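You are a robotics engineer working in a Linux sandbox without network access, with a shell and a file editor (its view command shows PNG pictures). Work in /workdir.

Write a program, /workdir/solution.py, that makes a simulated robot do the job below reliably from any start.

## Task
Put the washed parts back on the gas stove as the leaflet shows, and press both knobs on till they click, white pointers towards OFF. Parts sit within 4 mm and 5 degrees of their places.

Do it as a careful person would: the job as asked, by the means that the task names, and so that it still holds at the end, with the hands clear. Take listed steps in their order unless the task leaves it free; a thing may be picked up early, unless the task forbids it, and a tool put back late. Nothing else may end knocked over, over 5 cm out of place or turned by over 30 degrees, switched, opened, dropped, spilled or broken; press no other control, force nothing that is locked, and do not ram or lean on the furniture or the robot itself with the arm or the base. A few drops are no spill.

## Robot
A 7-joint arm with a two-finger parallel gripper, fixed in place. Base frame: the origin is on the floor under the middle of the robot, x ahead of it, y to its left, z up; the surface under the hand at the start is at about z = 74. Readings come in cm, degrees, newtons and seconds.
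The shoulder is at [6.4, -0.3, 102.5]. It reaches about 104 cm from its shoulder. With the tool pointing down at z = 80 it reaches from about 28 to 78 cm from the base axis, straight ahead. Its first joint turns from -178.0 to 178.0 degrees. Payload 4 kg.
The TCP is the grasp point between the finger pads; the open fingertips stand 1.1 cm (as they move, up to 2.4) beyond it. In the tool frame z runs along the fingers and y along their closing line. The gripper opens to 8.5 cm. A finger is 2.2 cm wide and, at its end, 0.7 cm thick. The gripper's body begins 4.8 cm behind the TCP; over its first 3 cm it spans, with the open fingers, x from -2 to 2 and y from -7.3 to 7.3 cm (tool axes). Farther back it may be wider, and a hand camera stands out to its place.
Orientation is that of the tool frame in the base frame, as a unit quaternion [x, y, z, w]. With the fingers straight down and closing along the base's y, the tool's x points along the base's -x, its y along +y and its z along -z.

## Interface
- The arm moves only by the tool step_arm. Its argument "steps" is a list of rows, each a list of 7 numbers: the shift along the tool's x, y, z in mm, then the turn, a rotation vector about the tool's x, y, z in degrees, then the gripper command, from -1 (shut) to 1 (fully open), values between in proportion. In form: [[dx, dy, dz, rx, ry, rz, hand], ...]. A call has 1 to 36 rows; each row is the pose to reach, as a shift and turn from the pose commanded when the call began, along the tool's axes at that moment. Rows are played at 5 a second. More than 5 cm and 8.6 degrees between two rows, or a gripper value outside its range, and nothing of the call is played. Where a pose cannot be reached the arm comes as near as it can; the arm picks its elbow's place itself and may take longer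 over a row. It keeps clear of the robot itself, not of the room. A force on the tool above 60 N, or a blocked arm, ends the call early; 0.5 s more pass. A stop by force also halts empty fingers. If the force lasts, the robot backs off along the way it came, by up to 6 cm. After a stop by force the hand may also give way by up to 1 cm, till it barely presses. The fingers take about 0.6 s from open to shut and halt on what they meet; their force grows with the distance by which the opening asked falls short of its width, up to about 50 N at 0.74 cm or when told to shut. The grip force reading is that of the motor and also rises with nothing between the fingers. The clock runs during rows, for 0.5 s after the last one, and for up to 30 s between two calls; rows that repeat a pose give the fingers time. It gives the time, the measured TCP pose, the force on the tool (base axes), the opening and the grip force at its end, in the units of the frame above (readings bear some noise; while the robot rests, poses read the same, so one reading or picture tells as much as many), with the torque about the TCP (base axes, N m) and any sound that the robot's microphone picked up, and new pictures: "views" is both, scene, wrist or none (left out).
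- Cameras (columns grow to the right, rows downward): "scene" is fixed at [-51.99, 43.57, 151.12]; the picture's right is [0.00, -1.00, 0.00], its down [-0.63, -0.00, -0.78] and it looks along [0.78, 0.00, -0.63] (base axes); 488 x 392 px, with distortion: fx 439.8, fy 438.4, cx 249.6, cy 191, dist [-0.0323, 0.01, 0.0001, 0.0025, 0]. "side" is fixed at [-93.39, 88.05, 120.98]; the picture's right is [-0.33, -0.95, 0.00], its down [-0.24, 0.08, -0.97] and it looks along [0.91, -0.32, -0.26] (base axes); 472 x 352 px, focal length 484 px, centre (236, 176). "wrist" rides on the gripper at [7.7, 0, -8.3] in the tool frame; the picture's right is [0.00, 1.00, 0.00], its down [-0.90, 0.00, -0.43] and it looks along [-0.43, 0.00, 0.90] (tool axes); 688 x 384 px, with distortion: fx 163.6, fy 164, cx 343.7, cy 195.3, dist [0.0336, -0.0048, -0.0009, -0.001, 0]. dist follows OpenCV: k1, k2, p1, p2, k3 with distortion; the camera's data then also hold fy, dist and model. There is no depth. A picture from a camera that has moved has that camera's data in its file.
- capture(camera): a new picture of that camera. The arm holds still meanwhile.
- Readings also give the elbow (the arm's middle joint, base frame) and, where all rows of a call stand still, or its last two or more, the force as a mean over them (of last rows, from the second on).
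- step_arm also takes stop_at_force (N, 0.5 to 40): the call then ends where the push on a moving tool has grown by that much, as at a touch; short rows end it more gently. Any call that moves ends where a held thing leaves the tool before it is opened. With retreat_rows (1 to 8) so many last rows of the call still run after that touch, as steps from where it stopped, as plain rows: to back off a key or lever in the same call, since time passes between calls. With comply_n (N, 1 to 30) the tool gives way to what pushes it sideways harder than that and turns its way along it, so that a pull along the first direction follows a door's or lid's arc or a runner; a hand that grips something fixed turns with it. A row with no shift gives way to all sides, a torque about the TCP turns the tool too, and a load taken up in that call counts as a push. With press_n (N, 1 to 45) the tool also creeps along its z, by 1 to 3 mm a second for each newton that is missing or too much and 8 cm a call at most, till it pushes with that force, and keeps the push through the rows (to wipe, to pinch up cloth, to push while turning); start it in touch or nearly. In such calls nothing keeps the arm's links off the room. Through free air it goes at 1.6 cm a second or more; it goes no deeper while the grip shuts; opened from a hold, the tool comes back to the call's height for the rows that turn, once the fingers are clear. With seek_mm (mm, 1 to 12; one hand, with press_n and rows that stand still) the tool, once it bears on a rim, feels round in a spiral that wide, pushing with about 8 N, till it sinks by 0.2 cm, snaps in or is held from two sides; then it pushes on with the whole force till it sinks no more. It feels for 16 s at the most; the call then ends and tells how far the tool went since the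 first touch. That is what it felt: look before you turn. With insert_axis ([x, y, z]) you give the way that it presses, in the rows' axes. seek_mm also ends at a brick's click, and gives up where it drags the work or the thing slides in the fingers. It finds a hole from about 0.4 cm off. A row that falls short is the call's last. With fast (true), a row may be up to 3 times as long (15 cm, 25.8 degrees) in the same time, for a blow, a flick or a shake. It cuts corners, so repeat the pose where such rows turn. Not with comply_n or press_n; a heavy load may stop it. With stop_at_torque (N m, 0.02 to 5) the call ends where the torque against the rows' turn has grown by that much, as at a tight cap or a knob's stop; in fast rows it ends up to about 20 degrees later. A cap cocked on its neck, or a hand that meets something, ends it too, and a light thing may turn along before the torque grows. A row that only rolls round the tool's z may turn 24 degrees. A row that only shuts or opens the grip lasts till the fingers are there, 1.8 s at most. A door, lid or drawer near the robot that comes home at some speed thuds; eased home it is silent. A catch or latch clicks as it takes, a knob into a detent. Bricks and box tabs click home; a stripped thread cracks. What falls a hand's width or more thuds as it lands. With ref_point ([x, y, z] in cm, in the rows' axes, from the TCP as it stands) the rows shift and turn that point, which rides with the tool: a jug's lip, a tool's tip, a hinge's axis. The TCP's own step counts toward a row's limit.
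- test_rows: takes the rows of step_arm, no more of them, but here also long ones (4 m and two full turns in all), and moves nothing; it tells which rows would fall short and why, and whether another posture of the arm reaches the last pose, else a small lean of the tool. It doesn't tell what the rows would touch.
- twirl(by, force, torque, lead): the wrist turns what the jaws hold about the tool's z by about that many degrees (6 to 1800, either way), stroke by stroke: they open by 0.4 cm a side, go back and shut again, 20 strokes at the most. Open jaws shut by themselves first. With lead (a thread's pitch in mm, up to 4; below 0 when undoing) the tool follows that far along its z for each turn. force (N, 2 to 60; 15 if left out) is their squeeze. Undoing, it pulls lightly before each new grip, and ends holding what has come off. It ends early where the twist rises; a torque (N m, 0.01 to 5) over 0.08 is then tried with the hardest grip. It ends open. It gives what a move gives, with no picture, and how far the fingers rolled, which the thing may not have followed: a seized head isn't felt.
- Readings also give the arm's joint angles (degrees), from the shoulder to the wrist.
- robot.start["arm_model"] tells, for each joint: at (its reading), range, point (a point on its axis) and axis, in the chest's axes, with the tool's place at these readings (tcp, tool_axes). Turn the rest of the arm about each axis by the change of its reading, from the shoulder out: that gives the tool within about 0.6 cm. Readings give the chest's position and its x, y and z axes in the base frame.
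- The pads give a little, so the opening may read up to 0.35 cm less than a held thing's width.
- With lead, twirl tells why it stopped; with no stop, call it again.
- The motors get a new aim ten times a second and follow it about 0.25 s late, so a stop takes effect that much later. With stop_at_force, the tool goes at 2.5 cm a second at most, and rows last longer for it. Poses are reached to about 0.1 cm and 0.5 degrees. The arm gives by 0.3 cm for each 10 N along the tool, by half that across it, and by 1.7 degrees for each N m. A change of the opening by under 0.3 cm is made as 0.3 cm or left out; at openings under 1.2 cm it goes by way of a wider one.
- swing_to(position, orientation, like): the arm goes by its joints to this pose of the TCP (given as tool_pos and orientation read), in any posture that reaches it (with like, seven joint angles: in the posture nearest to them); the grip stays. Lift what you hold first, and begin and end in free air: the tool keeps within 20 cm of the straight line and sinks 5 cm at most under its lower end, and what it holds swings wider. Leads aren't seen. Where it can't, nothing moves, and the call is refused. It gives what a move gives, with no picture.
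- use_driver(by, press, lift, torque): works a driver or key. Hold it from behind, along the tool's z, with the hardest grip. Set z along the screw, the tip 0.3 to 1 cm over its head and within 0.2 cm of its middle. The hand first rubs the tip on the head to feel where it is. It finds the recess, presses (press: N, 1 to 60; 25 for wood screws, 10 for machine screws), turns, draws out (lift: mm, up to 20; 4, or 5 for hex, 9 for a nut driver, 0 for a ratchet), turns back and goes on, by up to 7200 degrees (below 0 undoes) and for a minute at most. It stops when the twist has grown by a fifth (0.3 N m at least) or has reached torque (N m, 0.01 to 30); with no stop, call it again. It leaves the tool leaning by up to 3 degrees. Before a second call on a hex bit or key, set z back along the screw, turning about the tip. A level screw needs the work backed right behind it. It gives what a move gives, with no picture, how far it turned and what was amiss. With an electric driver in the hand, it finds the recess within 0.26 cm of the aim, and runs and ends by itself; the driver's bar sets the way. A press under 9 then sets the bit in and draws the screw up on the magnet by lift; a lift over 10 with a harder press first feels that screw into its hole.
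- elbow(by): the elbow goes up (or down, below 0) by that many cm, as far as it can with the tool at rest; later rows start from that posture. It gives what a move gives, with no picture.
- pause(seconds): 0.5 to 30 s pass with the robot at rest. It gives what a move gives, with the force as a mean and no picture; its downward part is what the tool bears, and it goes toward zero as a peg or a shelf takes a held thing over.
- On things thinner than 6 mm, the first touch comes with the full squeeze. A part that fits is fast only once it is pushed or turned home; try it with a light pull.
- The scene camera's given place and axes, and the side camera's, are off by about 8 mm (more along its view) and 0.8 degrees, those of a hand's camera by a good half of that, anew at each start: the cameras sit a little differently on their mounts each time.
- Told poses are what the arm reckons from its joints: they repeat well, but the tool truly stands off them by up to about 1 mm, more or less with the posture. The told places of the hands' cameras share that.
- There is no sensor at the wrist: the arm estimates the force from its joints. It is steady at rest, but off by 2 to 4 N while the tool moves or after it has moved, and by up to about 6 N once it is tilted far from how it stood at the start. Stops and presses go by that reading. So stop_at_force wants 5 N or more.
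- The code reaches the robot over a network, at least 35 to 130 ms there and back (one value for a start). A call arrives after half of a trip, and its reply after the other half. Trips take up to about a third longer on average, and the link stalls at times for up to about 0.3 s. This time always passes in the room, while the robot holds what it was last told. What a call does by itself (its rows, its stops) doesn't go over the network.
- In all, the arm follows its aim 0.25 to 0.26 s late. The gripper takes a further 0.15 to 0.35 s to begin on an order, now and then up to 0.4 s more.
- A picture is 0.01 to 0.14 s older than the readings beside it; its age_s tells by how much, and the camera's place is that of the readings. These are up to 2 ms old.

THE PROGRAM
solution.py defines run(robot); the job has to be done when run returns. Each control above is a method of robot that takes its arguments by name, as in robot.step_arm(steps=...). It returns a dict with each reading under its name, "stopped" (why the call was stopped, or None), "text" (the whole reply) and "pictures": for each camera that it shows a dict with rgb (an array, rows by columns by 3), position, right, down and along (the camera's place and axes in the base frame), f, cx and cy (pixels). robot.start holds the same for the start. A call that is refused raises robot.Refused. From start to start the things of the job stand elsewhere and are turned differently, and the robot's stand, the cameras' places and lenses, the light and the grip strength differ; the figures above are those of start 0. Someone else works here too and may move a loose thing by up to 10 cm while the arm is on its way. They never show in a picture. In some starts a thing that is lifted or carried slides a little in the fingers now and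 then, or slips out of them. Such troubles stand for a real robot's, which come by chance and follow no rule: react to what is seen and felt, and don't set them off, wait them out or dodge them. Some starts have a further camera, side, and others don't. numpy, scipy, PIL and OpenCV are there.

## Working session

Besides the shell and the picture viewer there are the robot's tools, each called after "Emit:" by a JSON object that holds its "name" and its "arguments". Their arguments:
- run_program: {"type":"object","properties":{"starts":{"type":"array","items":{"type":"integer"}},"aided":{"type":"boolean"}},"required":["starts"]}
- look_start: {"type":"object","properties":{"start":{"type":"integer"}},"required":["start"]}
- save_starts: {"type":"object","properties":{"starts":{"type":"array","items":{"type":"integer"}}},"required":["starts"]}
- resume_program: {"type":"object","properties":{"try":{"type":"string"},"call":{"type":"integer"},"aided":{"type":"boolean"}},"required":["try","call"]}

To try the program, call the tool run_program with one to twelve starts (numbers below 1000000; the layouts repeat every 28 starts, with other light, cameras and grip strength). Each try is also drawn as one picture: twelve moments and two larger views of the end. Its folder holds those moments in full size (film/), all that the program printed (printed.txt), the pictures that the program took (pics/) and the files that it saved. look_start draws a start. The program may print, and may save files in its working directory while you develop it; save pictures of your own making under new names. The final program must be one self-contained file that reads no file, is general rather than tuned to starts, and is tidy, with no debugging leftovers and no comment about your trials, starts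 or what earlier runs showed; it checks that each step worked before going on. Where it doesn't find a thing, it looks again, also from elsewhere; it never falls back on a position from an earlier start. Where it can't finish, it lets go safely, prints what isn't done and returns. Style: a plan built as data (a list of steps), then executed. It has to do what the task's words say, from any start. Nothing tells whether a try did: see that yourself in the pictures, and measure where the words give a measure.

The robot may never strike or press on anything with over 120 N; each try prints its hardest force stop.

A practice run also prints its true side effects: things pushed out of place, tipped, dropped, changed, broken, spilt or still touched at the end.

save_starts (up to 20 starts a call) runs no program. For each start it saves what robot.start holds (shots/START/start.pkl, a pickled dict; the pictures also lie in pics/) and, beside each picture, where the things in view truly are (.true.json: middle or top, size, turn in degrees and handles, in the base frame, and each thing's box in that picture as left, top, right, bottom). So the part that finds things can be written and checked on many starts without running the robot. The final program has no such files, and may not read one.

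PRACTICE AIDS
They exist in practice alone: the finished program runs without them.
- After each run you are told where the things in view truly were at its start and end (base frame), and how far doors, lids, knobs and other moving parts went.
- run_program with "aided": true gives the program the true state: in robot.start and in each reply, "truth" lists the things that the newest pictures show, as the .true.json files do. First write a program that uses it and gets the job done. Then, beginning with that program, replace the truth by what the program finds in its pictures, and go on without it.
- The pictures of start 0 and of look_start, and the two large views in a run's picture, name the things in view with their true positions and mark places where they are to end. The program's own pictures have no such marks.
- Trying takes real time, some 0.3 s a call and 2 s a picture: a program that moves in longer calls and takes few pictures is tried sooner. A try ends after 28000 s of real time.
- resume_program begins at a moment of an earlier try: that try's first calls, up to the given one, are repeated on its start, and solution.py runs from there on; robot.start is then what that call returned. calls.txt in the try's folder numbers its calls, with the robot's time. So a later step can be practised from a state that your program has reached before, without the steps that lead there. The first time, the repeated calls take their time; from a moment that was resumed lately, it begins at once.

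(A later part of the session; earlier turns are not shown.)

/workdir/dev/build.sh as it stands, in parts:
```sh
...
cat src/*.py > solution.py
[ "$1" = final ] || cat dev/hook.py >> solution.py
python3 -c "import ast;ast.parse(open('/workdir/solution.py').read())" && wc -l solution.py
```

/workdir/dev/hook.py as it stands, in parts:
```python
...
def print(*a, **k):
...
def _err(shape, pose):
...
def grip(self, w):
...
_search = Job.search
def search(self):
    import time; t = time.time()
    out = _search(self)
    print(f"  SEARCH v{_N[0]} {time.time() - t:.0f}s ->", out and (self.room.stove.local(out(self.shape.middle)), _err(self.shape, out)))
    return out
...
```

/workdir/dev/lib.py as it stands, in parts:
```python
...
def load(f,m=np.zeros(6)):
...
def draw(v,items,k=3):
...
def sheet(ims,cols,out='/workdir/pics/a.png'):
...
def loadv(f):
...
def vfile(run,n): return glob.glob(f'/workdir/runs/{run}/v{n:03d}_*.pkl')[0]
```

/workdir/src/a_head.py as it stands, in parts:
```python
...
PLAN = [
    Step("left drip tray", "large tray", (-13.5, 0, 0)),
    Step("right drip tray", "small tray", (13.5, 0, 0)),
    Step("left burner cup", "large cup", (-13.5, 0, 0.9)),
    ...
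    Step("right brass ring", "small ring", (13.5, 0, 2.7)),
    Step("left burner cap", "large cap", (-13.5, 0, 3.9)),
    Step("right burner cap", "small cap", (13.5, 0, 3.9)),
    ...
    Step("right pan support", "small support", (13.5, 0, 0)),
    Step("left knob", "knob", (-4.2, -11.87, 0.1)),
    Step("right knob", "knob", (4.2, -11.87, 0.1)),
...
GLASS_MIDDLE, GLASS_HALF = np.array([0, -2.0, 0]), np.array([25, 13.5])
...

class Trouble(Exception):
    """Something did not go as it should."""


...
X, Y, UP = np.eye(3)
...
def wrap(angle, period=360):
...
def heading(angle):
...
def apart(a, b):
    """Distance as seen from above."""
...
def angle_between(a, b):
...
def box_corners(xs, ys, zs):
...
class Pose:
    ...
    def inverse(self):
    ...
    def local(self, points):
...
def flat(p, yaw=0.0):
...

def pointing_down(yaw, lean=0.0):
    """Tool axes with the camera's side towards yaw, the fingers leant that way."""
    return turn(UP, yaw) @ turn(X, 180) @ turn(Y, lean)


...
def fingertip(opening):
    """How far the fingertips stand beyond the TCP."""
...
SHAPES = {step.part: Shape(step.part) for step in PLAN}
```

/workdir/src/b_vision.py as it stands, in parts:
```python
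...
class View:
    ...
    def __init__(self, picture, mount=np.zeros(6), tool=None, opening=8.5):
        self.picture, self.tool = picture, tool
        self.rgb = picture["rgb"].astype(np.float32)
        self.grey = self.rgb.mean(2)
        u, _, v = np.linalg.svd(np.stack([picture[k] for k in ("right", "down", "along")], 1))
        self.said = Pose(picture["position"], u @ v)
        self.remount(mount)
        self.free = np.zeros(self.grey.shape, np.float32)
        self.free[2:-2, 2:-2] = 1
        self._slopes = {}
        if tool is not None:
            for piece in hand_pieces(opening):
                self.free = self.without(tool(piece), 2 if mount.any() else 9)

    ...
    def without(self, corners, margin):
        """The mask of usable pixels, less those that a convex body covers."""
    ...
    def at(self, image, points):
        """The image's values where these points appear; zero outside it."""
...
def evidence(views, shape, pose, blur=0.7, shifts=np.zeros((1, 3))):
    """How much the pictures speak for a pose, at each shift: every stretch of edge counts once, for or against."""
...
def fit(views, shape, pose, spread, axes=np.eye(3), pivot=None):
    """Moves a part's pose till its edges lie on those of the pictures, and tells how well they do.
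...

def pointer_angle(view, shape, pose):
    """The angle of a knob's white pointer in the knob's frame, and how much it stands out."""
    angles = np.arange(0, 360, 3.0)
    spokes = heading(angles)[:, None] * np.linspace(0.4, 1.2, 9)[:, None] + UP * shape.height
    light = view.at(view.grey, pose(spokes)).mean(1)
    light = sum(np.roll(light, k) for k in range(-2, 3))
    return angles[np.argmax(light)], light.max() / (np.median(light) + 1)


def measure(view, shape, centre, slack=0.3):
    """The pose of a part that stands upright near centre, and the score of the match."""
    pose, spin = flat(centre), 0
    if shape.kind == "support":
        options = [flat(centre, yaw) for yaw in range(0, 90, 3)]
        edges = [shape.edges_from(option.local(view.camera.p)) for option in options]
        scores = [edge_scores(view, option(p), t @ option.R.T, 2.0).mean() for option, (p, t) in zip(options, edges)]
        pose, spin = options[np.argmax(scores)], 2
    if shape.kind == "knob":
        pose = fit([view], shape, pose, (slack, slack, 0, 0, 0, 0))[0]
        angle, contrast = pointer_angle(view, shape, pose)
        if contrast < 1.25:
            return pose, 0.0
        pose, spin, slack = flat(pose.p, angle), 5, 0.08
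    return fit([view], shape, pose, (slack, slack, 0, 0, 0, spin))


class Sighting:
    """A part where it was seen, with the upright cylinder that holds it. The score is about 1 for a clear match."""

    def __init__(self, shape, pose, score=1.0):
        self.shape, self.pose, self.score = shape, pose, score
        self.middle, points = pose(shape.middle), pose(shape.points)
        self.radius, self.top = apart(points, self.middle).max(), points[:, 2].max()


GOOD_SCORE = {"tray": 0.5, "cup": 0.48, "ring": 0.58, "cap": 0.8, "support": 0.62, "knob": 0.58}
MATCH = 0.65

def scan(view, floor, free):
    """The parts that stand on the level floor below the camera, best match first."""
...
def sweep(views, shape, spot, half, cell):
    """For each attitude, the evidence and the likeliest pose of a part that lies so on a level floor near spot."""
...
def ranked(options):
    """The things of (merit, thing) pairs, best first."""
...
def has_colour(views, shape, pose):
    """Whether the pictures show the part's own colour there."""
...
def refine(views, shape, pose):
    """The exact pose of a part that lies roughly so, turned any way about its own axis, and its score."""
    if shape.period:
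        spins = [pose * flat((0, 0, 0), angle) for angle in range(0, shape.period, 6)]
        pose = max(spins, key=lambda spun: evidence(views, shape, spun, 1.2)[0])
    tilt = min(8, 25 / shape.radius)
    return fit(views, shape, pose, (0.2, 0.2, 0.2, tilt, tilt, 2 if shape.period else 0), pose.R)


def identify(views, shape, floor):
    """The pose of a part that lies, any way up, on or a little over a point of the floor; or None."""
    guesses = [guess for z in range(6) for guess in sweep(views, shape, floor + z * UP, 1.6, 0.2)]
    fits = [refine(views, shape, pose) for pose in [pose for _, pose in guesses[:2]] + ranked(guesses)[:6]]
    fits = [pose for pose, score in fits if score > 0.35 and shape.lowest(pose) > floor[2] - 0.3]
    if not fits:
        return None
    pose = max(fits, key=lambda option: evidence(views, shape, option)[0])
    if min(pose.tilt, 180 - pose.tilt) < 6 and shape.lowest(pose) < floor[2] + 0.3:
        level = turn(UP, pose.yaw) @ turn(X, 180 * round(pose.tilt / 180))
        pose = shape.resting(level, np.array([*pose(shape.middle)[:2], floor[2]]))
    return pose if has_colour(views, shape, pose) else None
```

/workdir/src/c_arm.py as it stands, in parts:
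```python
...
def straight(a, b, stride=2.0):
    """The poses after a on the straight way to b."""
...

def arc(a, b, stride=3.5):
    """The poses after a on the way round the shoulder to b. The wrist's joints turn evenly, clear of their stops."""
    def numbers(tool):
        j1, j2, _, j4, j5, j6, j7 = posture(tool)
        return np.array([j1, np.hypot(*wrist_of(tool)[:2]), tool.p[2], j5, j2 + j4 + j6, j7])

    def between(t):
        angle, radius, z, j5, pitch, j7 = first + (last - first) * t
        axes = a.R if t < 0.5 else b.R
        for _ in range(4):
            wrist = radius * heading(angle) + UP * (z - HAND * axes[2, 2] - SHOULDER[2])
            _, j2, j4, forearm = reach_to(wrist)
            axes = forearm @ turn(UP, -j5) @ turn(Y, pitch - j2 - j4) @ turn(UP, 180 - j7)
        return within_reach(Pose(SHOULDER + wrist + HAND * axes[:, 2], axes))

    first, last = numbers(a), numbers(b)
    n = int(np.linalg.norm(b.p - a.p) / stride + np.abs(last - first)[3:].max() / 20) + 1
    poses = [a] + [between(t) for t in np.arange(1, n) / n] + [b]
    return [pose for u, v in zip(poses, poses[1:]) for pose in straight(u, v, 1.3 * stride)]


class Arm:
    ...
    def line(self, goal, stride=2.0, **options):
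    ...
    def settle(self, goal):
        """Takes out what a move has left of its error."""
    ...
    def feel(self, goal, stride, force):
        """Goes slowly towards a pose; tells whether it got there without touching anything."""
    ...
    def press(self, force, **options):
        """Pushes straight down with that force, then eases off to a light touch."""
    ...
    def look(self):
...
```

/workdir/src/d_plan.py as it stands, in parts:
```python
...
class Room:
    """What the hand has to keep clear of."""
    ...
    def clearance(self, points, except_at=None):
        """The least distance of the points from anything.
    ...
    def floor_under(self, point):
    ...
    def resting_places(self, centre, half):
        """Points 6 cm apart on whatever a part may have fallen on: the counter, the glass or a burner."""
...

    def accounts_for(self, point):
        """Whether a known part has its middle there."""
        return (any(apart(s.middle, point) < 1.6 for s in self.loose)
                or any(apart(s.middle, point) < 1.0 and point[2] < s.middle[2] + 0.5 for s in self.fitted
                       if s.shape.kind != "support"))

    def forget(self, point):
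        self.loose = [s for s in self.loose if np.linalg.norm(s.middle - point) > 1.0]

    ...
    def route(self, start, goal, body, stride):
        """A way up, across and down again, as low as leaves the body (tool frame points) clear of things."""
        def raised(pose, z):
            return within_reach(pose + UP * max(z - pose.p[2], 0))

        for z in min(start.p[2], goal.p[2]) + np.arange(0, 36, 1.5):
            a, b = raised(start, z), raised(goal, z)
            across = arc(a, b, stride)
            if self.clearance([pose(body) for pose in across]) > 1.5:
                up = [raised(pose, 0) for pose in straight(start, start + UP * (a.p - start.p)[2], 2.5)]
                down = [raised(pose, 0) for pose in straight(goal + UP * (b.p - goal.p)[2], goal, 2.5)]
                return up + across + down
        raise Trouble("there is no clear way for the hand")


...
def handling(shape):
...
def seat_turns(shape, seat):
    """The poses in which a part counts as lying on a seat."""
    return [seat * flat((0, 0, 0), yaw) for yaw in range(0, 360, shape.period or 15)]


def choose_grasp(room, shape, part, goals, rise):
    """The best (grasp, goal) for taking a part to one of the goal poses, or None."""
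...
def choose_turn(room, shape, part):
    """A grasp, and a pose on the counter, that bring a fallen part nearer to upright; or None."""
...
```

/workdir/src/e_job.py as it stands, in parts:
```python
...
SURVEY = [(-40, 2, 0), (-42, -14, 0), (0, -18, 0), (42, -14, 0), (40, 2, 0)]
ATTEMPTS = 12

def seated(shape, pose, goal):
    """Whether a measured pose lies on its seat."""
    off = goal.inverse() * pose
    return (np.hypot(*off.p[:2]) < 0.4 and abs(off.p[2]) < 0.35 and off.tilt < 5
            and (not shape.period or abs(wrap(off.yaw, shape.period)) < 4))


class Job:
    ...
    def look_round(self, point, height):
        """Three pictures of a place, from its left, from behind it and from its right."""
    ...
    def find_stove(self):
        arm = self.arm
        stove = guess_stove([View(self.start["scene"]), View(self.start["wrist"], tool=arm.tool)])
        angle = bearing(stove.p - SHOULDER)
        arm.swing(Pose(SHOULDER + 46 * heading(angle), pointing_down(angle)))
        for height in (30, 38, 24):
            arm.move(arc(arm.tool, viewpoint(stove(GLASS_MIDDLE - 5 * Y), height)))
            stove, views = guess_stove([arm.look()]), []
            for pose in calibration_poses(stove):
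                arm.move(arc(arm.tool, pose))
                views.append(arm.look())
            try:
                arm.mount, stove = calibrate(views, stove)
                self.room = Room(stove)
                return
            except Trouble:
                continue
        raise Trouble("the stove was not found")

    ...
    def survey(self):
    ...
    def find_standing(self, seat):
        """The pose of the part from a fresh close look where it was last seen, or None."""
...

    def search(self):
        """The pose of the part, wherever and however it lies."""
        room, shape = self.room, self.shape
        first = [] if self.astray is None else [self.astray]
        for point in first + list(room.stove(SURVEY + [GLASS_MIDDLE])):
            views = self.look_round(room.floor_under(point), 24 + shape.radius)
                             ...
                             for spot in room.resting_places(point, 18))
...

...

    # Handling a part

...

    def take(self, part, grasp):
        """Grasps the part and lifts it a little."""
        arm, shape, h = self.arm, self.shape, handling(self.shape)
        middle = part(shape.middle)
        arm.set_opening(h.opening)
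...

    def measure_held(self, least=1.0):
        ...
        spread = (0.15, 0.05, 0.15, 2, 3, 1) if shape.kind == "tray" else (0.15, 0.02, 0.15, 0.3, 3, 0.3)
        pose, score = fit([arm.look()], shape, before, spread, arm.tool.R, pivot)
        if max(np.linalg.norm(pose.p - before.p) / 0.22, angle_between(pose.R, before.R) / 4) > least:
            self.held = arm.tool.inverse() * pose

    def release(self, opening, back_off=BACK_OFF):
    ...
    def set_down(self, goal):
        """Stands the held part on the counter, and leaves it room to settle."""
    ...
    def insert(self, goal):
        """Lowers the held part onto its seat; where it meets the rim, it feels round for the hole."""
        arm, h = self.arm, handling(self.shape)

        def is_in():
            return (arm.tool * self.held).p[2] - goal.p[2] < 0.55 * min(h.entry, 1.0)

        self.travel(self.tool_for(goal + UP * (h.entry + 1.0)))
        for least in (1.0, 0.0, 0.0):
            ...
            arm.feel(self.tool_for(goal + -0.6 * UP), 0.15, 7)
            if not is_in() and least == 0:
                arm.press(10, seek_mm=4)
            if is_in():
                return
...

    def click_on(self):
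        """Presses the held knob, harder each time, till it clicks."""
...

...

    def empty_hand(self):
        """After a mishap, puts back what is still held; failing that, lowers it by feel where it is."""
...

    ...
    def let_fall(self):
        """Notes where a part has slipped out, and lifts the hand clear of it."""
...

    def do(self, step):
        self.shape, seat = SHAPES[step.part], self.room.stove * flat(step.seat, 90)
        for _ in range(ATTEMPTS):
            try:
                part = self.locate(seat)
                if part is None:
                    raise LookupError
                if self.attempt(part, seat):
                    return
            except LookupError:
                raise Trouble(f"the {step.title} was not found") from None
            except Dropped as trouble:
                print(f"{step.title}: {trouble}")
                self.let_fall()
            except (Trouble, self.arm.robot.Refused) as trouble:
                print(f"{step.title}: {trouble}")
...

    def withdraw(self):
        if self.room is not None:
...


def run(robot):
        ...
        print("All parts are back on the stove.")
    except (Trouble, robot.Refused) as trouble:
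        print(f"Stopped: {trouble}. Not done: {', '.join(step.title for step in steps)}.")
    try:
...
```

```bash
cd /workdir; grep -h "DROP\|SEARCH\|SET DOWN\|^mount" runs/012_start*/log.txt | cut -c1-220; grep -h "^==" runs/012_start7/log.txt | cut -c1-100; grep -h " check " runs/012_start[67]/log.txt | cut -c1-190
```

```text
mount [-0.05  0.18  1.07  0.2   0.63 -0.24] stove [53.   38.77 81.7 ] -45.46 [([52.4, 38.1, 78.8], -45.0)] [52.34 38.11 81.7 ]
  DROP at tool [-39.31 -14.05  11.12] stopped in row 7: th w 0.0 t 547.4
  SEARCH v102 67s -> (array([-40.02, -13.8 ,  -6.65]), 'err [-0.   -0.09 -0.05] tilt 0.0/0 yaw 0.4')
  DROP at tool [39.4  -8.91 12.87] stopped in row 15: t w 0.0 t 664.2
  SEARCH v117 56s -> (array([ 44.91, -13.37,  -6.65]), 'err [-0.02 -0.02 -0.05] tilt 180.0/180 yaw -91.0')
  SET DOWN at [39.78 -6.44 -5.95] tilt 95
  SEARCH v125 53s -> (array([40.35, -7.67, -6.08]), 'err [-0.06  0.03 -0.07] tilt 95.1/94 yaw 110.4')
  SET DOWN at [-39.13 -14.91  -7.43] tilt 10
  SEARCH v133 57s -> (array([-38.89, -14.85,  -6.65]), 'err [ 0.04 -0.03 -0.05] tilt 0.0/0 yaw 1.5')
mount [ 0.01  0.24  0.02 -0.35 -0.25 -0.34] stove [42.98 56.33 81.7 ] -45.42 [([42.3, 55.7, 78.8], -45.0)] [42.32 55.68 81.7 ]
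  DROP at tool [38.32 -6.71 12.62] stopped in row 13: t w 0.0 t 574.0
  SEARCH v107 55s -> (array([43.72,  6.66, -6.65]), 'err [ 0.01 -0.04 -0.05] tilt 0.0/0 yaw 1.7')
mount [-0.2   0.48 -0.46  0.17 -0.08 -0.61] stove [47.   46.99 81.74] -45.0 [([46.4, 46.4, 78.8], -45.0)] [46.34 46.33 81.74]
  SEARCH v130 1201s -> (array([37.55,  7.95, -4.35]), 'err [-0.02 -0.04 -0.01] tilt 0.0/0 yaw -0.5')
mount [-0.29  0.16  0.24 -0.03  0.12 -0.45] stove [55.55 41.72 81.75] -45.1 [([54.9, 41.1, 78.8], -45.0)] [54.89 41.06 81.75]
  DROP at tool [ -2.48 -20.19   5.5 ] stopped in row 4: th w 2.6 t 192.4
  SEARCH v43 87s -> (array([-12.05, -19.71,  -6.55]), 'err [ 0.08 -0.06 -0.  ] tilt 0.0/0 yaw 0.0')
  DROP at tool [-46.93 -22.95  -2.36] stopped in row 3: th w 0.0 t 597.2
  SEARCH v109 48s -> (array([-46.7 , -23.3 ,  -6.65]), 'err [-0.02 -0.05 -0.  ] tilt 0.0/0 yaw 0.8')
== left drip tray t=76.8 joints [21.9, 43.8, 14.5, 52.4, -11.2, 70.1, 5.7]
== right drip tray t=123.4 joints [58.3, 42.8, 7.5, 71.8, -5.7, 65.7, 4.0]
== left burner cup t=168.2 joints [35.2, 40.6, 9.7, 76.4, -7.2, 63.6, 5.3]
== right burner cup t=207.9 joints [54.7, 42.5, 0.4, 70.3, -0.5, 67.4, 0.1]
== left brass ring t=247.5 joints [33.1, 40.0, 6.1, 75.5, -4.6, 64.8, 3.6]
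== right brass ring t=282.1 joints [54.0, 41.4, -0.9, 69.1, 0.7, 69.4, -0.5]
== left burner cap t=318.8 joints [32.1, 39.0, 4.3, 73.7, -3.3, 67.3, 2.7]
== right burner cap t=357.4 joints [52.0, 40.9, -4.7, 67.9, 3.2, 71.2, -1.8]
== left pan support t=396.7 joints [30.9, 38.4, 1.9, 72.3, -1.1, 69.3, 0.5]
== right pan support t=439.4 joints [51.8, 41.0, -4.9, 67.6, 3.2, 71.4, -2.0]
== left knob t=954.1 joints [31.5, 38.2, 3.3, 72.6, -2.3, 69.1, 1.8]
== right knob t=1006.0 joints [49.2, 26.9, 4.1, 101.7, -2.5, 51.3, 2.6]
  v27 check large tray score 0.53 moved [-0.03  0.08 -0.27] [ 0.01 -1.24 -0.  ] | before err [ 0.    0.05 -0.11] tilt 0.0/0 yaw 0.0 | after err [0.08 0.01 0.16] tilt 1.2/0 yaw 0.0
  v34 check small tray score 0.53 moved [-0.04  0.09 -0.14] [-1.34 -0.65 -0.  ] | before err [ 0.05  0.12 -0.11] tilt 0.0/0 yaw 0.0 | after err [0.09 0.05 0.03] tilt 1.5/0 yaw 0.0
  v41 check large cup score 0.51 moved [0.03 0.07 0.05] [-0.29  0.85 -0.  ] | before err [ 0.   -0.05  0.  ] tilt 0.0/0 yaw 0.0 | after err [ 0.07 -0.06 -0.05] tilt 0.9/0 yaw 0.0
  v48 check small cup score 0.46 moved [0.05 0.   0.04] [-0.25  0.59 -0.  ] | before err [-0.05 -0.08  0.  ] tilt 0.0/0 yaw 0.0 | after err [-0.02 -0.05 -0.04] tilt 0.6/0 yaw 0.0
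  v55 check large ring score 0.60 moved [-0.05 -0.03 -0.03] [ 0.46 -1.36  0.  ] | before err [ 0.   -0.05  0.  ] tilt 0.0/0 yaw 0.0 | after err [-0.03 -0.07  0.03] tilt 1.4/0 yaw 0.0
  v62 check small ring score 0.58 moved [-0.05  0.04  0.01] [ 0.51 -0.96  0.  ] | before err [-0.05  0.02  0.  ] tilt 0.0/0 yaw 0.0 | after err [-0.03 -0.04 -0.01] tilt 1.1/0 yaw 0.0
  v69 check large cap score 0.50 moved [ 0.06 -0.    0.17] [ 0.16 -0.05  0.  ] | before err [ 0.   -0.05  0.1 ] tilt 0.0/0 yaw 0.0 | after err [ 0.02  0.01 -0.07] tilt 0.2/0 yaw 0.0
  v76 check small cap score 0.52 moved [-0.04 -0.01  0.17] [-1.05 -0.13  0.  ] | before err [0.05 0.02 0.1 ] tilt 0.0/0 yaw 0.0 | after err [ 0.01  0.01 -0.07] tilt 1.1/0 yaw 0.0
  v83 check large support score 0.36 moved [-0.07 -0.03 -0.02] [0.74 0.08 0.03] | before err [ 0.    0.05 -0.1 ] tilt 0.0/0 yaw -0.4 | after err [-0.01 -0.02 -0.08] tilt 0.7/0 yaw -0.4
  v90 check small support score 0.39 moved [ 0.05 -0.05 -0.08] [ 0.17  0.28 -0.17] | before err [ 0.05 -0.08 -0.1 ] tilt 0.0/0 yaw -0.4 | after err [ 0.05 -0.03 -0.02] tilt 0.3/0 yaw -0.3
  v98 check knob score 0.54 moved [-0.02  0.01 -0.14] [-0.17 -0.07  0.33] | before err [ 0.08 -0.01 -0.1 ] tilt 0.0/0 yaw 0.6 | after err [ 0.07 -0.03  0.04] tilt 0.2/0 yaw 0.3
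  v113 check knob score 0.55 moved [-0.04 -0.02 -0.14] [ 0.45 -0.22 -0.99] | before err [ 0.07  0.01 -0.1 ] tilt 0.0/0 yaw -0.4 | after err [ 0.04 -0.02  0.04] tilt 0.5/0 yaw 0.6
  v27 check large tray score 0.55 moved [ 0.03  0.04 -0.24] [-0.05 -1.51  0.  ] | before err [-0.05  0.03 -0.07] tilt 0.0/0 yaw 0.0 | after err [0.01 0.07 0.17] tilt 1.5/0 yaw 0.0
  v34 check small tray score 0.53 moved [ 0.04  0.12 -0.21] [-0.76 -1.35  0.  ] | before err [-0.05  0.04 -0.07] tilt 0.0/0 yaw 0.0 | after err [0.07 0.   0.14] tilt 1.6/0 yaw 0.0
  v41 check large cup score 0.52 moved [0.04 0.01 0.11] [-0.59  0.47  0.  ] | before err [-0.05 -0.07  0.04] tilt 0.0/0 yaw 0.0 | after err [-0.04 -0.03 -0.07] tilt 0.8/0 yaw 0.0
  v48 check small cup score 0.48 moved [-0.06  0.1   0.06] [-0.52  0.39  0.  ] | before err [-0.05  0.04  0.04] tilt 0.0/0 yaw 0.0 | after err [-0.04 -0.07 -0.02] tilt 0.7/0 yaw 0.0
  v55 check large ring score 0.59 moved [-0.05 -0.    0.01] [ 0.31 -2.07  0.  ] | before err [ 0.05 -0.07  0.04] tilt 0.0/0 yaw 0.0 | after err [ 0.05 -0.09  0.03] tilt 2.1/0 yaw 0.0
  v62 check small ring score 0.55 moved [-0.01  0.    0.09] [ 0.51 -1.4  -0.  ] | before err [-0.05 -0.06  0.04] tilt 0.0/0 yaw 0.0 | after err [-0.04 -0.06 -0.05] tilt 1.5/0 yaw 0.0
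  v69 check large cap score 0.52 moved [0.12 0.06 0.19] [-0.23 -0.71 -0.  ] | before err [-0.15 -0.17  0.14] tilt 0.0/0 yaw 0.0 | after err [-0.05 -0.07 -0.05] tilt 0.7/0 yaw 0.0
  v76 check small cap score 0.52 moved [ 0.06 -0.03  0.16] [-0.46  0.04 -0.  ] | before err [-0.05 -0.06  0.14] tilt 0.0/0 yaw 0.0 | after err [-0.03  0.01 -0.02] tilt 0.5/0 yaw 0.0
  v83 check large support score 0.36 moved [ 0.06 -0.1  -0.04] [ 0.41  0.17 -0.62] | before err [ 0.05 -0.07 -0.06] tilt 0.0/0 yaw -1.0 | after err [ 0.01  0.01 -0.02] tilt 0.4/0 yaw -0.4
  v136 check small support score 0.40 moved [ 0.03 -0.04 -0.04] [0.4  0.18 0.45] | before err [-0.05 -0.06 -0.06] tilt 0.0/0 yaw 0.0 | after err [-0.05 -0.03 -0.02] tilt 0.4/0 yaw -0.4
  v143 check knob score 0.55 moved [-0.06  0.02 -0.12] [-0.49 -0.73 -0.35] | before err [ 0.04 -0.04 -0.06] tilt 0.0/0 yaw -1.0 | after err [ 0.03 -0.08  0.06] tilt 0.9/0 yaw -0.6
  v150 check knob score 0.56 moved [-0.05  0.01 -0.08] [-0.21 -0.76 -0.74] | before err [-0.02  0.03 -0.06] tilt 0.0/0 yaw -1.0 | after err [-0.04 -0.    0.02] tilt 0.8/0 yaw -0.3
```

```bash
cd /workdir; grep -n "scan\|SEARCH\|^==\|survey" runs/012_start7/log.txt | sed -n '1,7p;22,45p' | cut -c1-200; cat > /tmp/t17.py <<'E'
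exec(open('/workdir/dev/lib.py').read())
ims=[]
_m=measure
def measure(view,shape,c,**k):
    o=_m(view,shape,c,**k)
    if shape.kind=='support': print('   ',shape.name,room.stove.local(c),round(o[1],2),round(o[0].yaw))
    return o
for a in sys.argv[1:]:
    r,n=a.split(':'); n=int(n)
    v=loadv(vfile(r,n)); room=Room(v.stove); print(r,n,[(t['name'],room.stove.local(t['centre']),t['yaw']) for t in v.d['truth'] if 'support' in t['name']])
    free=v.without(room.stove(GLASS_MIDDLE + box_corners((-25, 25), (-13.5, 13.5), (0, -7))), 1)
    found=scan(v,room.counter,free); print([(s.shape.name,round(float(s.score),2)) for s in found])
    ims.append(draw(v,[(s.shape,s.pose) for s in found],2)[:,200:1176])
sheet(ims,2)
E
python3 /tmp/t17.py 012_start7:20 012_start7:84
```

```text
2:  v16 scan [('knob', 0.98), ('small tray', 0.9)]
3:  v17 scan [('large support', 1.17), ('small tray', 1.14), ('small ring', 1.05), ('knob', 1.05), ('large cap', 0.99)]
4:  v18 scan [('small tray', 1.13), ('large ring', 1.12), ('large cup', 1.11), ('small cap', 0.99), ('large cap', 0.97), ('small cup', 0.92), ('small ring', 0.91), ('large tray', 0.75)]
5:  v19 scan [('large tray', 1.14), ('knob', 1.08), ('small cap', 0.99), ('small ring', 0.83)]
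6:  v20 scan [('large tray', 1.08), ('knob', 0.87)]
7:survey 11 [('large support', 1.17), ('knob', 1.05), ('small tray', 1.13), ('large ring', 1.12), ('large cup', 1.11), ('large cap', 0.97), ('small cup', 0.92), ('small ring', 0.91), ('small cap', 0.9
8:== left drip tray t=76.8 joints [21.9, 43.8, 14.5, 52.4, -11.2, 70.1, 5.7]
65:  v70 scan [('small cap', 0.96)]
72:== left pan support t=396.7 joints [30.9, 38.4, 1.9, 72.3, -1.1, 69.3, 0.5]
73:  v77 scan [('knob', 1.06), ('large support', 0.67)]
80:== right pan support t=439.4 joints [51.8, 41.0, -4.9, 67.6, 3.2, 71.4, -2.0]
81:  v84 scan [('knob', 0.95)]
82:  v85 scan [('knob', 1.04)]
83:  v86 scan []
84:  v87 scan [('knob', 1.07)]
85:  v88 scan [('knob', 0.9)]
86:survey 2 [('knob', 1.04), ('knob', 0.9)]
87:  SEARCH v130 1201s -> (array([37.55,  7.95, -4.35]), 'err [-0.02 -0.04 -0.01] tilt 0.0/0 yaw -0.5')
94:== left knob t=954.1 joints [31.5, 38.2, 3.3, 72.6, -2.3, 69.1, 1.8]
95:  v137 scan [('knob', 1.2)]
104:== right knob t=1006.0 joints [49.2, 26.9, 4.1, 101.7, -2.5, 51.3, 2.6]
105:  v144 scan [('knob', 1.22)]
012_start7 20 [('large pan support', array([-37.63,   6.94,  -4.34]), 168.0), ('small pan support', array([37.54,  8.  , -4.34]), 71.0)]
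    large support [38.23  7.8  -7.75] 0.38 71
    small support [37.02  8.1  -7.75] 0.58 71
    small support [ 35.2  -12.51  -7.75] 0.26 41
[('large tray', 1.08), ('knob', 0.87)]
012_start7 84 [('large pan support', array([-13.59,   0.01,   3.46]), 136.0), ('small pan support', array([37.54,  8.  , -4.34]), 71.0)]
[('knob', 0.95)]
```

View /workdir/pics/a.png

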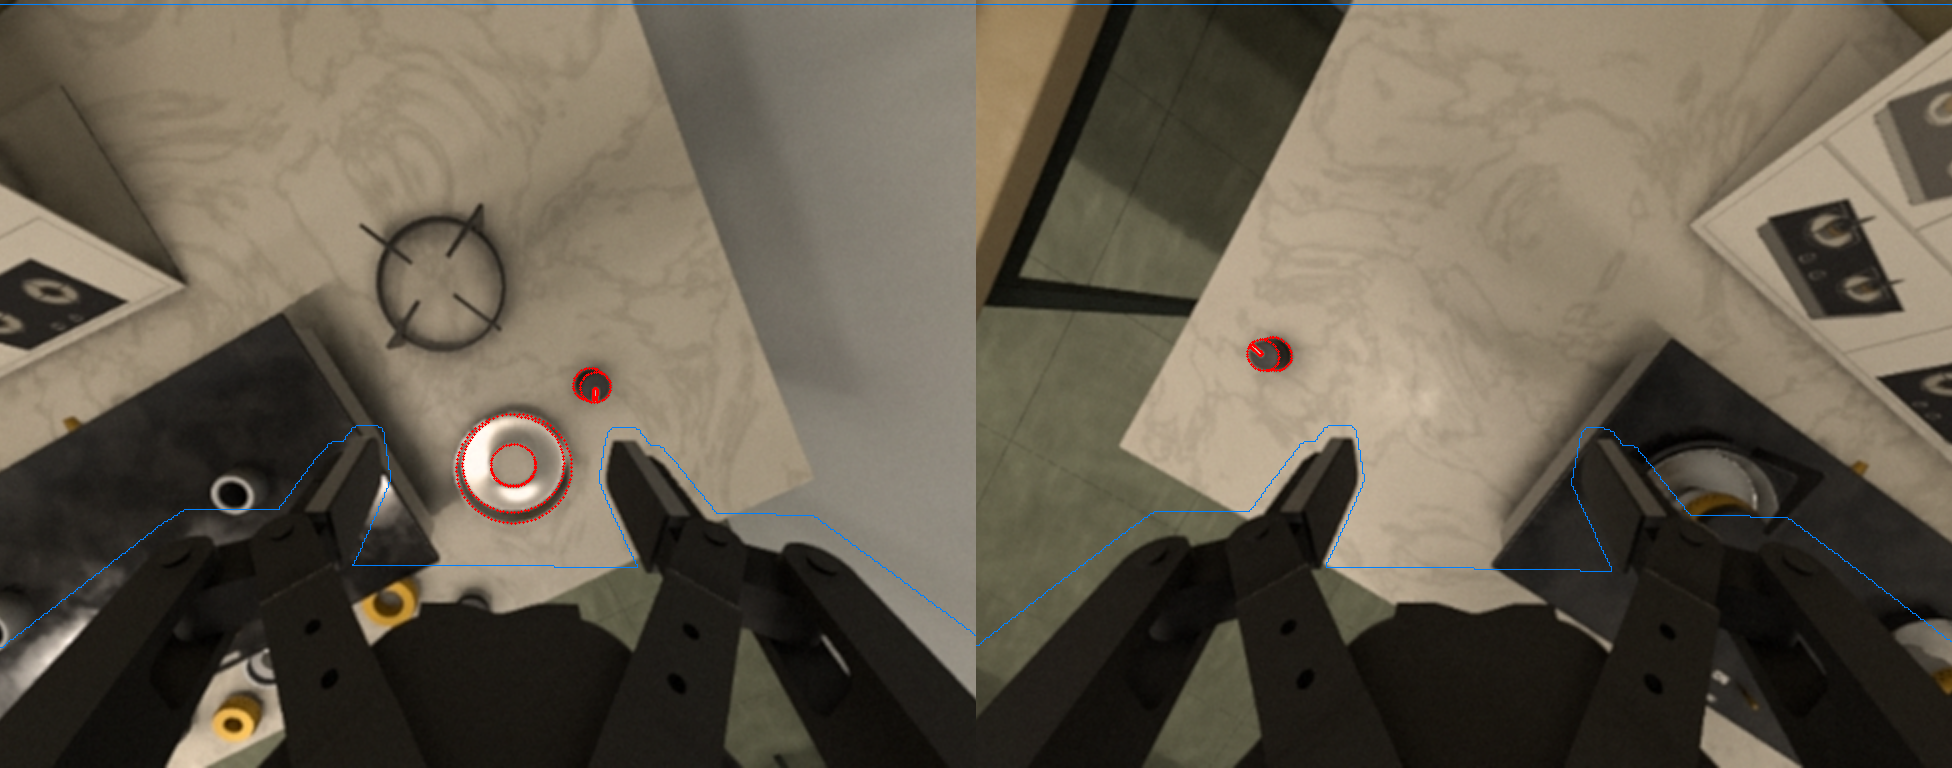

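```bash
cd /workdir; python3 - <<'E'
p='src/b_vision.py'; s=open(p).read()
s=s.replace('''        self.grey = self.rgb.mean(2)
''','''        self.grey = self.rgb.mean(2)
        white = np.median(self.rgb[self.grey >= np.percentile(self.grey, 70)], 0)
        self.rgb *= white.mean() / white
''')
open(p,'w').write(s)
E
cat > /tmp/t18.py <<'E'
exec(open('/workdir/dev/lib.py').read())
from collections import defaultdict
def stripe(view,shape,pose,lo=0.35,hi=1.2,th=0.3):
    along,across=np.linspace(lo,hi,12),np.linspace(-0.45,0.45,31)
    for _ in range(3):
        P=pose(along[:,None,None]*X+across[:,None]*Y+shape.height*UP)
        if view.at(view.free,P).min()<1: return None
        light=view.at(view.grey,P)
        w=np.maximum(light-(th*light.max(1,keepdims=True)+(1-th)*light.min(1,keepdims=True)),0)+1e-6
        slope,off=np.polyfit(along,w@across/w.sum(1),1)
        pose=pose*flat((0,off,0),np.degrees(np.arctan(slope)))
    return pose
sh=SHAPES['knob']; R=defaultdict(list)
for f in sorted(glob.glob('runs/012*/v*.pkl')+glob.glob('runs/009*/v*.pkl')):
    d=pickle.load(open(f,'rb'))
    if d['shape']!='knob' and '009' not in f: continue
    v=None
    for t in d['truth'] or []:
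        if t['name']=='stove knob' and t['tilt']<4:
            v=v or loadv(f); c=np.array(t['centre']); dist=np.linalg.norm(c-v.camera.p)
            if dist<24:
                pose=flat(c-1.1*UP,t['yaw']+90); o=[stripe(v,sh,pose*flat((0,0,0),3),*a) for a in ((.35,1.2,.3),(.3,1.25,.15),(.4,1.15,.3))]
                if all(o): R[d['who'],c[2]>81].append([wrap(p.yaw-pose.yaw) for p in o]+[dist])
for k in sorted(R):
    a=np.array(R[k]); print(k,len(a),'mean',a.mean(0),'sd',a.std(0),'max',np.abs(a).max(0))
E
python3 /tmp/t18.py
```

```text
('check', np.True_) 36 mean [-0.15 -0.09 -0.17 16.67] sd [0.37 0.35 0.43 1.88] max [ 1.1   0.76  1.35 21.81]
('inspect', np.False_) 20 mean [-0.13 -0.09 -0.17 20.11] sd [0.72 0.65 0.82 0.67] max [ 1.57  1.46  1.54 21.02]
('measure_held', np.False_) 10 mean [ 0.2   0.68  0.15 14.92] sd [0.33 0.97 0.35 3.99] max [ 0.59  2.49  0.73 22.84]
('measure_held', np.True_) 11 mean [-0.48 -0.48 -0.51 13.79] sd [0.38 0.38 0.43 1.66] max [ 1.24  1.    1.33 18.13]
('put', np.True_) 15 mean [-0.1  -0.14 -0.08 16.16] sd [0.64 0.54 0.71 1.14] max [ 1.18  1.12  1.47 20.06]
('search', np.False_) 12 mean [-0.12 -0.17 -0.11 17.19] sd [0.55 0.55 0.61 1.47] max [ 1.13  1.1   1.19 20.21]
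('take', np.False_) 29 mean [ 0.26  0.34  0.3  16.06] sd [0.54 0.6  0.63 1.73] max [ 1.26  1.35  1.57 23.99]
```

```bash
cd /workdir; python3 - <<'E'
p='src/a_head.py'; s=open(p).read()
s=s.replace('''"large tray", (-13.5, 0, 0)''','''"large tray", (-13.5, 0, 0.1)''').replace('''"small tray", (13.5, 0, 0)''','''"small tray", (13.5, 0, 0.1)''')
s=s.replace("0, 3.9))","0, 3.8))").replace("-11.87, 0.1))","-11.87, 0.15))")
s=s.replace('''class Trouble(Exception):
    """Something did not go as it should."""
''','''class Stuck(Exception):
    """The job cannot go on."""


class Trouble(Exception):
    """Something did not go as it should, and may be tried again."""
''')
open(p,'w').write(s)

p='src/b_vision.py'; s=open(p).read()
a=s.index('def pointer_angle'); b=s.index('class Sighting')
s=s[:a]+'''def pointer_angle(view, shape, pose):
    """The angle of a knob's white pointer in the knob's frame, or None where it does not show."""
    angles, along, across = np.arange(0, 360, 3.0), np.linspace(0.35, 1.2, 12), np.linspace(-0.45, 0.45, 31)
    light = view.at(view.grey, pose(heading(angles)[:, None] * along[:, None] + UP * shape.height)).mean(1)
    light = sum(np.roll(light, k) for k in range(-2, 3))
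    if light.max() < 1.25 * (np.median(light) + 1):
        return None
    stripe = flat(UP * shape.height, angles[np.argmax(light)])
    for _ in range(3):
        light = view.at(view.grey, (pose * stripe)(along[:, None, None] * X + across[:, None] * Y))
        weight = np.maximum(light - 0.3 * light.max(1, keepdims=True) - 0.7 * light.min(1, keepdims=True), 1e-6)
        slope, offset = np.polyfit(along, weight @ across / weight.sum(1), 1)
        stripe = stripe * flat(offset * Y, np.degrees(np.arctan(slope)))
    return stripe.yaw


def with_pointer(views, shape, pose):
    """A knob's pose, turned about its axis as its pointer shows; None where it does not show."""
    angles = [angle for angle in (pointer_angle(view, shape, pose) for view in views) if angle is not None]
    return spun(pose, angles[0] + np.median(wrap(np.subtract(angles, angles[0])))) if angles else None


def measure(view, shape, centre):
    """The pose of a part that stands upright near centre, and the score of the match."""
    pose, slack, spin = flat(centre), 0.3, 0
    if shape.kind == "support":
        pose = max((spun(pose, yaw) for yaw in range(0, 90, 3)), key=lambda p: evidence([view], shape, p, 2.0)[0])
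        spin = 2
    if shape.kind == "knob":
        pose = with_pointer([view], shape, fit([view], shape, pose, (slack, slack, 0, 0, 0, 0))[0])
        if pose is None:
            return flat(centre), 0.0
        slack, spin = 0.08, 2
    return fit([view], shape, pose, (slack, slack, 0, 0, 0, spin))


'''+s[b:]
s=s.replace('''        spins = [pose * flat((0, 0, 0), angle) for angle in range(0, shape.period, 6)]
        pose = max(spins, key=lambda spun: evidence(views, shape, spun, 1.2)[0])
''','''        options = [spun(pose, angle) for angle in range(0, shape.period, 6)]
        pose = max(options, key=lambda option: evidence(views, shape, option, 1.2)[0])
''')
s=s.replace("if score > 0.35 and shape","if score > 0.32 and shape")
open(p,'w').write(s)

p='src/a_head.py'; s=open(p).read()
s=s.replace('''def pointing_down(''','''def spun(pose, angle):
    """The pose, turned about its own z."""
    return pose * flat((0, 0, 0), angle)


def pointing_down(''')
open(p,'w').write(s)

p='src/c_arm.py'; s=open(p).read()
s=s.replace('''def arc(a, b, stride=3.5):
    """The poses after a on the way round the shoulder to b. The wrist's joints turn evenly, clear of their stops."""''','''def arc(a, b, stride=3.5, inward=0):
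    """The poses after a on the way round the shoulder to b, bent inward by that much at its middle.

    The wrist's joints turn evenly, and so keep clear of their stops."""''')
s=s.replace('''        axes = a.R if t < 0.5 else b.R
''','''        radius -= inward * np.sin(np.pi * t)
        axes = a.R if t < 0.5 else b.R
''')
open(p,'w').write(s)

p='src/d_plan.py'; s=open(p).read()
s=s.replace('''            across = arc(a, b, stride)
            if self.clearance([pose(body) for pose in across]) > 1.5:
                up = [raised(pose, 0) for pose in straight(start, start + UP * (a.p - start.p)[2], 2.5)]
                down = [raised(pose, 0) for pose in straight(goal + UP * (b.p - goal.p)[2], goal, 2.5)]
                return up + across + down
''','''            for inward in (0, 4, 8, 12) if z > goal.p[2] and apart(a.p, b.p) > 25 else (0,):
                across = arc(a, b, stride, inward)
                if self.clearance([pose(body) for pose in across]) > 1.5:
                    up = [raised(pose, 0) for pose in straight(start, start + UP * (a.p - start.p)[2], 2.5)]
                    down = [raised(pose, 0) for pose in straight(goal + UP * (b.p - goal.p)[2], goal, 2.5)]
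                    return up + across + down
''')
s=s.replace("return [seat * flat((0, 0, 0), yaw) for yaw","return [spun(seat, yaw) for yaw")
a=s.index('    def accounts_for'); b=s.index('    def forget')
s=s[:a]+'''    def accounts_for(self, shape, pose):
        """Whether what looks like this part may be one of those that are known to be there."""
        middle = pose(shape.middle)
        known = self.loose + [s for s in self.fitted if middle[2] < s.middle[2] + 0.5]
        return any(apart(s.middle, middle) < 1.5 and s.radius > shape.radius - 2 for s in known)

'''+s[b:]
open(p,'w').write(s)

p='src/e_job.py'; s=open(p).read()
s=s.replace('''def seated(shape, pose, goal):
    """Whether a measured pose lies on its seat."""
    off = goal.inverse() * pose
    return (np.hypot(*off.p[:2]) < 0.4 and abs(off.p[2]) < 0.35 and off.tilt < 5
            and (not shape.period or abs(wrap(off.yaw, shape.period)) < 4))
''','''def sunk_in(shape, pose, goal):
    """Whether a part is down in its seat, rather than on the seat's rim."""
    return pose.p[2] - goal.p[2] < 0.55 * min(handling(shape).entry, 1.0)


def seated(shape, pose, goal):
    off = goal.inverse() * pose
    return (sunk_in(shape, pose, goal) and apart(pose.p, goal.p) < 0.4 and off.tilt < 5
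            and (not shape.period or abs(wrap(off.yaw, shape.period)) < 3.5))
''')
a=s.index('    def search(self):'); b=s.index('    # Handling a part')
s=s[:a]+'''    def search(self, first):
        """The pose of the part, however it lies: it is sought round the given places first, then everywhere."""
        room, shape = self.room, self.shape
        for point in first + list(room.stove(SURVEY + [GLASS_MIDDLE])):
            views = self.look_round(room.floor_under(point), 24 + shape.radius)
            guesses = ranked(max(sweep(views, shape, spot, 3, 0.3), key=lambda guess: guess[0])
                             for spot in room.resting_places(point, 18))
            guesses = [pose for pose in guesses if has_colour(views, shape, pose) and not room.accounts_for(shape, pose)]
            for guess in guesses[:2]:
                floor = room.floor_under(guess(shape.middle))
                pose = identify(self.look_round(floor, 15 + shape.radius), shape, floor)
                if pose is not None and not room.accounts_for(shape, pose):
                    room.loose.append(Sighting(shape, pose))
                    self.astray = pose(shape.middle)
                    return pose
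        raise Stuck(f"the {shape.name} was not found")

    def locate(self, seat):
        if self.astray is not None:
            self.room.forget(self.astray)
            return self.search([self.astray])
        last_seen = [s.middle for s in self.room.loose if s.shape is self.shape]
        pose = self.find_standing(seat)
        if pose is None:
            self.survey()
            pose = self.find_standing(seat)
        return pose or self.search(last_seen)

'''+s[b:]
s=s.replace('''        pose, score = fit([arm.look()], shape, before, spread, arm.tool.R, pivot)
        if max(np.linalg.norm(pose.p - before.p) / 0.22, angle_between(pose.R, before.R) / 4) > least:
            self.held = arm.tool.inverse() * pose
''','''        views = [arm.look()]
        pose = fit(views, shape, before, spread, arm.tool.R, pivot)[0]
        if max(np.linalg.norm(pose.p - before.p) / 0.25, angle_between(pose.R, before.R) / 4) < least:
            pose = before
        if shape.kind == "knob" and pose.tilt < 45:
            pose = with_pointer(views, shape, pose) or pose
        self.held = arm.tool.inverse() * pose
''')
s=s.replace('''        arm, h = self.arm, handling(self.shape)

        def is_in():
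            return (arm.tool * self.held).p[2] - goal.p[2] < 0.55 * min(h.entry, 1.0)

''','''        arm, shape, h = self.arm, self.shape, handling(self.shape)
''')
s=s.replace("if not is_in() and least == 0:","if least == 0 and not sunk_in(shape, arm.tool * self.held, goal):").replace("if is_in():","if sunk_in(shape, arm.tool * self.held, goal):")
a=s.index('    def click_on'); b=s.index('    def empty_hand')
s=s[:a]+'''    def click_on(self, goal):
        """Presses a knob with the closed fingertips, harder each time, till it clicks."""
        arm = self.arm
        top = Pose(goal.p + UP * (self.shape.height + fingertip(0)), pointing_down(arm.tool.yaw))
        arm.grip(0)
        arm.line(top + 2 * UP)
        arm.settle(top + 0.8 * UP)
        arm.feel(top + -0.5 * UP, 0.15, 7)
        for force in (18, 30, 45):
            if "snap" not in arm.heard:
                arm.press(force)
        arm.line(top + 3 * UP)
        if "snap" not in arm.heard:
            raise Trouble("it does not click")

    def check(self, goal):
        """Looks from three sides whether the part lies on its seat."""
        shape, fitted = self.shape, self.room.fitted
        fitted.append(Sighting(shape, goal))
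        try:
            views = self.look_round(goal.p, 16)
        finally:
            fitted.pop()
        pose, score = fit(views, shape, goal, (0.15, 0.15, 0.15, 2, 2, 2 if shape.period else 0))
        if shape.kind == "knob":
            pose = with_pointer(views, shape, pose)
        if pose is None or score < 0.25 or not seated(shape, pose, goal):
            raise Trouble("it does not lie on its seat")
        fitted.append(Sighting(shape, goal))
        self.astray = None

    def attempt(self, seat):
        """Brings the part onto its seat, or else only nearer to upright; tells whether it is fitted."""
        room, shape, part = self.room, self.shape, self.locate(seat)
        rise = 7 if shape.kind == "support" else 3.5
        direct = choose_grasp(room, shape, part, seat_turns(shape, seat), rise) if part.tilt < 45 else None
        choice = direct or choose_turn(room, shape, part)
        if choice is None:
            raise Stuck(f"the {shape.name} lies where the fingers cannot get at it")
        grasp, goal = choice
        self.take(part, grasp)
        if not direct:
            self.set_down(goal)
            return False
        self.arm.heard = ""
        self.insert(goal)
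        self.release(handling(shape).opening)
        if shape.kind == "knob":
            self.click_on(goal)
        self.check(goal)
        return True

'''+s[b:]
a=s.index('    def do(self'); b=s.index('    def withdraw')
s=s[:a]+'''    def do(self, step):
        self.shape, seat = SHAPES[step.part], self.room.stove * flat(step.seat, 90)
        for _ in range(ATTEMPTS):
            try:
                if self.attempt(seat):
                    return
            except Dropped as trouble:
                print(f"{step.title}: {trouble}")
                self.let_fall()
            except (Trouble, self.arm.robot.Refused) as trouble:
                print(f"{step.title}: {trouble}")
                self.empty_hand()
        raise Stuck(f"the {step.title} could not be fitted")

'''+s[b:]
s=s.replace('''    except (Trouble, robot.Refused) as trouble:
        print(f"Stopped''','''    except (Stuck, Trouble, robot.Refused) as trouble:
        print(f"Stopped''').replace('raise Trouble("the stove was not found")','raise Stuck("the stove was not found")')
open(p,'w').write(s)

p='dev/hook.py'; s=open(p).read()
s=s.replace("def search(self):","def search(self, first):").replace("out = _search(self)","out = _search(self, first)")
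s+='''_wp = with_pointer
def with_pointer(views, shape, pose):
    out = _wp(views, shape, pose)
    if sys._getframe(1).f_code.co_name != 'measure': print('  pointer', out and _err(shape, out), out and round(wrap(out.yaw - pose.yaw), 1))
    return out
'''
open(p,'w').write(s)
E
dev/build.sh
sed -i "s#runs/009\*#runs/012*#" /tmp/t16.py; export OMP_NUM_THREADS=1; (python3 /tmp/t16.py 0 > /tmp/o0 2>&1 &  python3 /tmp/t16.py 1 > /tmp/o1 2>&1; wait); cat /tmp/o0 /tmp/o1
```

```text
1515 solution.py
('cap', np.False_) 18 [0.8  0.87 0.98 1.02]
('cap', np.True_) 10 [0.94 0.94 0.99 1.  ]
('cup', np.False_) 6 [0.97 1.01 1.23 1.27]
('cup', np.True_) 4 [0.91 0.92 0.95 1.07]
('knob', np.False_) 8 [1.06 1.07 1.18 1.23]
('knob', np.True_) 13 [0.77 0.87 1.05 1.12]
('ring', np.False_) 16 [0.91 0.98 1.05 1.19]
('ring', np.True_) 8 [0.9  0.92 1.03 1.13]
('support', np.False_) 4 [1.01 1.02 1.05 1.08]
('support', np.True_) 7 [0.92 0.93 0.97 1.12]
('tray', np.False_) 4 [1.09 1.09 1.11 1.13]
('tray', np.True_) 10 [0.81 0.88 1.12 1.15]
miss []
false [('012_start1/v020_ins', 'large ring', np.float32(0.77), array([ 16., -26.,  -7.])), ('012_start7/v019_ins', 'small ring', np.float32(0.83), array([ 13., -20.,  -7.])), ('012_start7/v021_ins', 'large ring', np.float32(0.69), array([ 15., -21.,  -7.]))]
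('cap', np.False_) 15 [0.74 0.83 0.94 1.01]
('cap', np.True_) 8 [0.85 0.89 0.99 1.01]
('cup', np.False_) 7 [0.9  0.92 1.2  1.24]
('cup', np.True_) 5 [0.84 0.85 0.93 1.07]
('knob', np.False_) 12 [0.95 1.04 1.13 1.23]
('knob', np.True_) 5 [0.85 0.88 0.96 1.02]
('ring', np.False_) 14 [0.94 1.   1.07 1.19]
('ring', np.True_) 6 [0.74 0.82 0.9  1.16]
('support', np.False_) 6 [0.97 0.98 1.   1.06]
('support', np.True_) 6 [0.9  0.92 1.   1.09]
('tray', np.False_) 4 [1.05 1.06 1.1  1.13]
('tray', np.True_) 9 [0.89 0.96 1.12 1.26]
miss [('012_start8/v016_ins', 'large pan support', 36, 3)]
false [('012_start8/v016_ins', 'small support', np.float32(0.73), array([-39.,  -0.,  -4.])), ('012_start8/v018_ins', 'large cup', np.float32(0.73), array([-13., -27.,  -7.])), ('012_start8/v021_ins', 'small ring', np.float32(0.75), array([ 15., -25.,  -7.]))]
```

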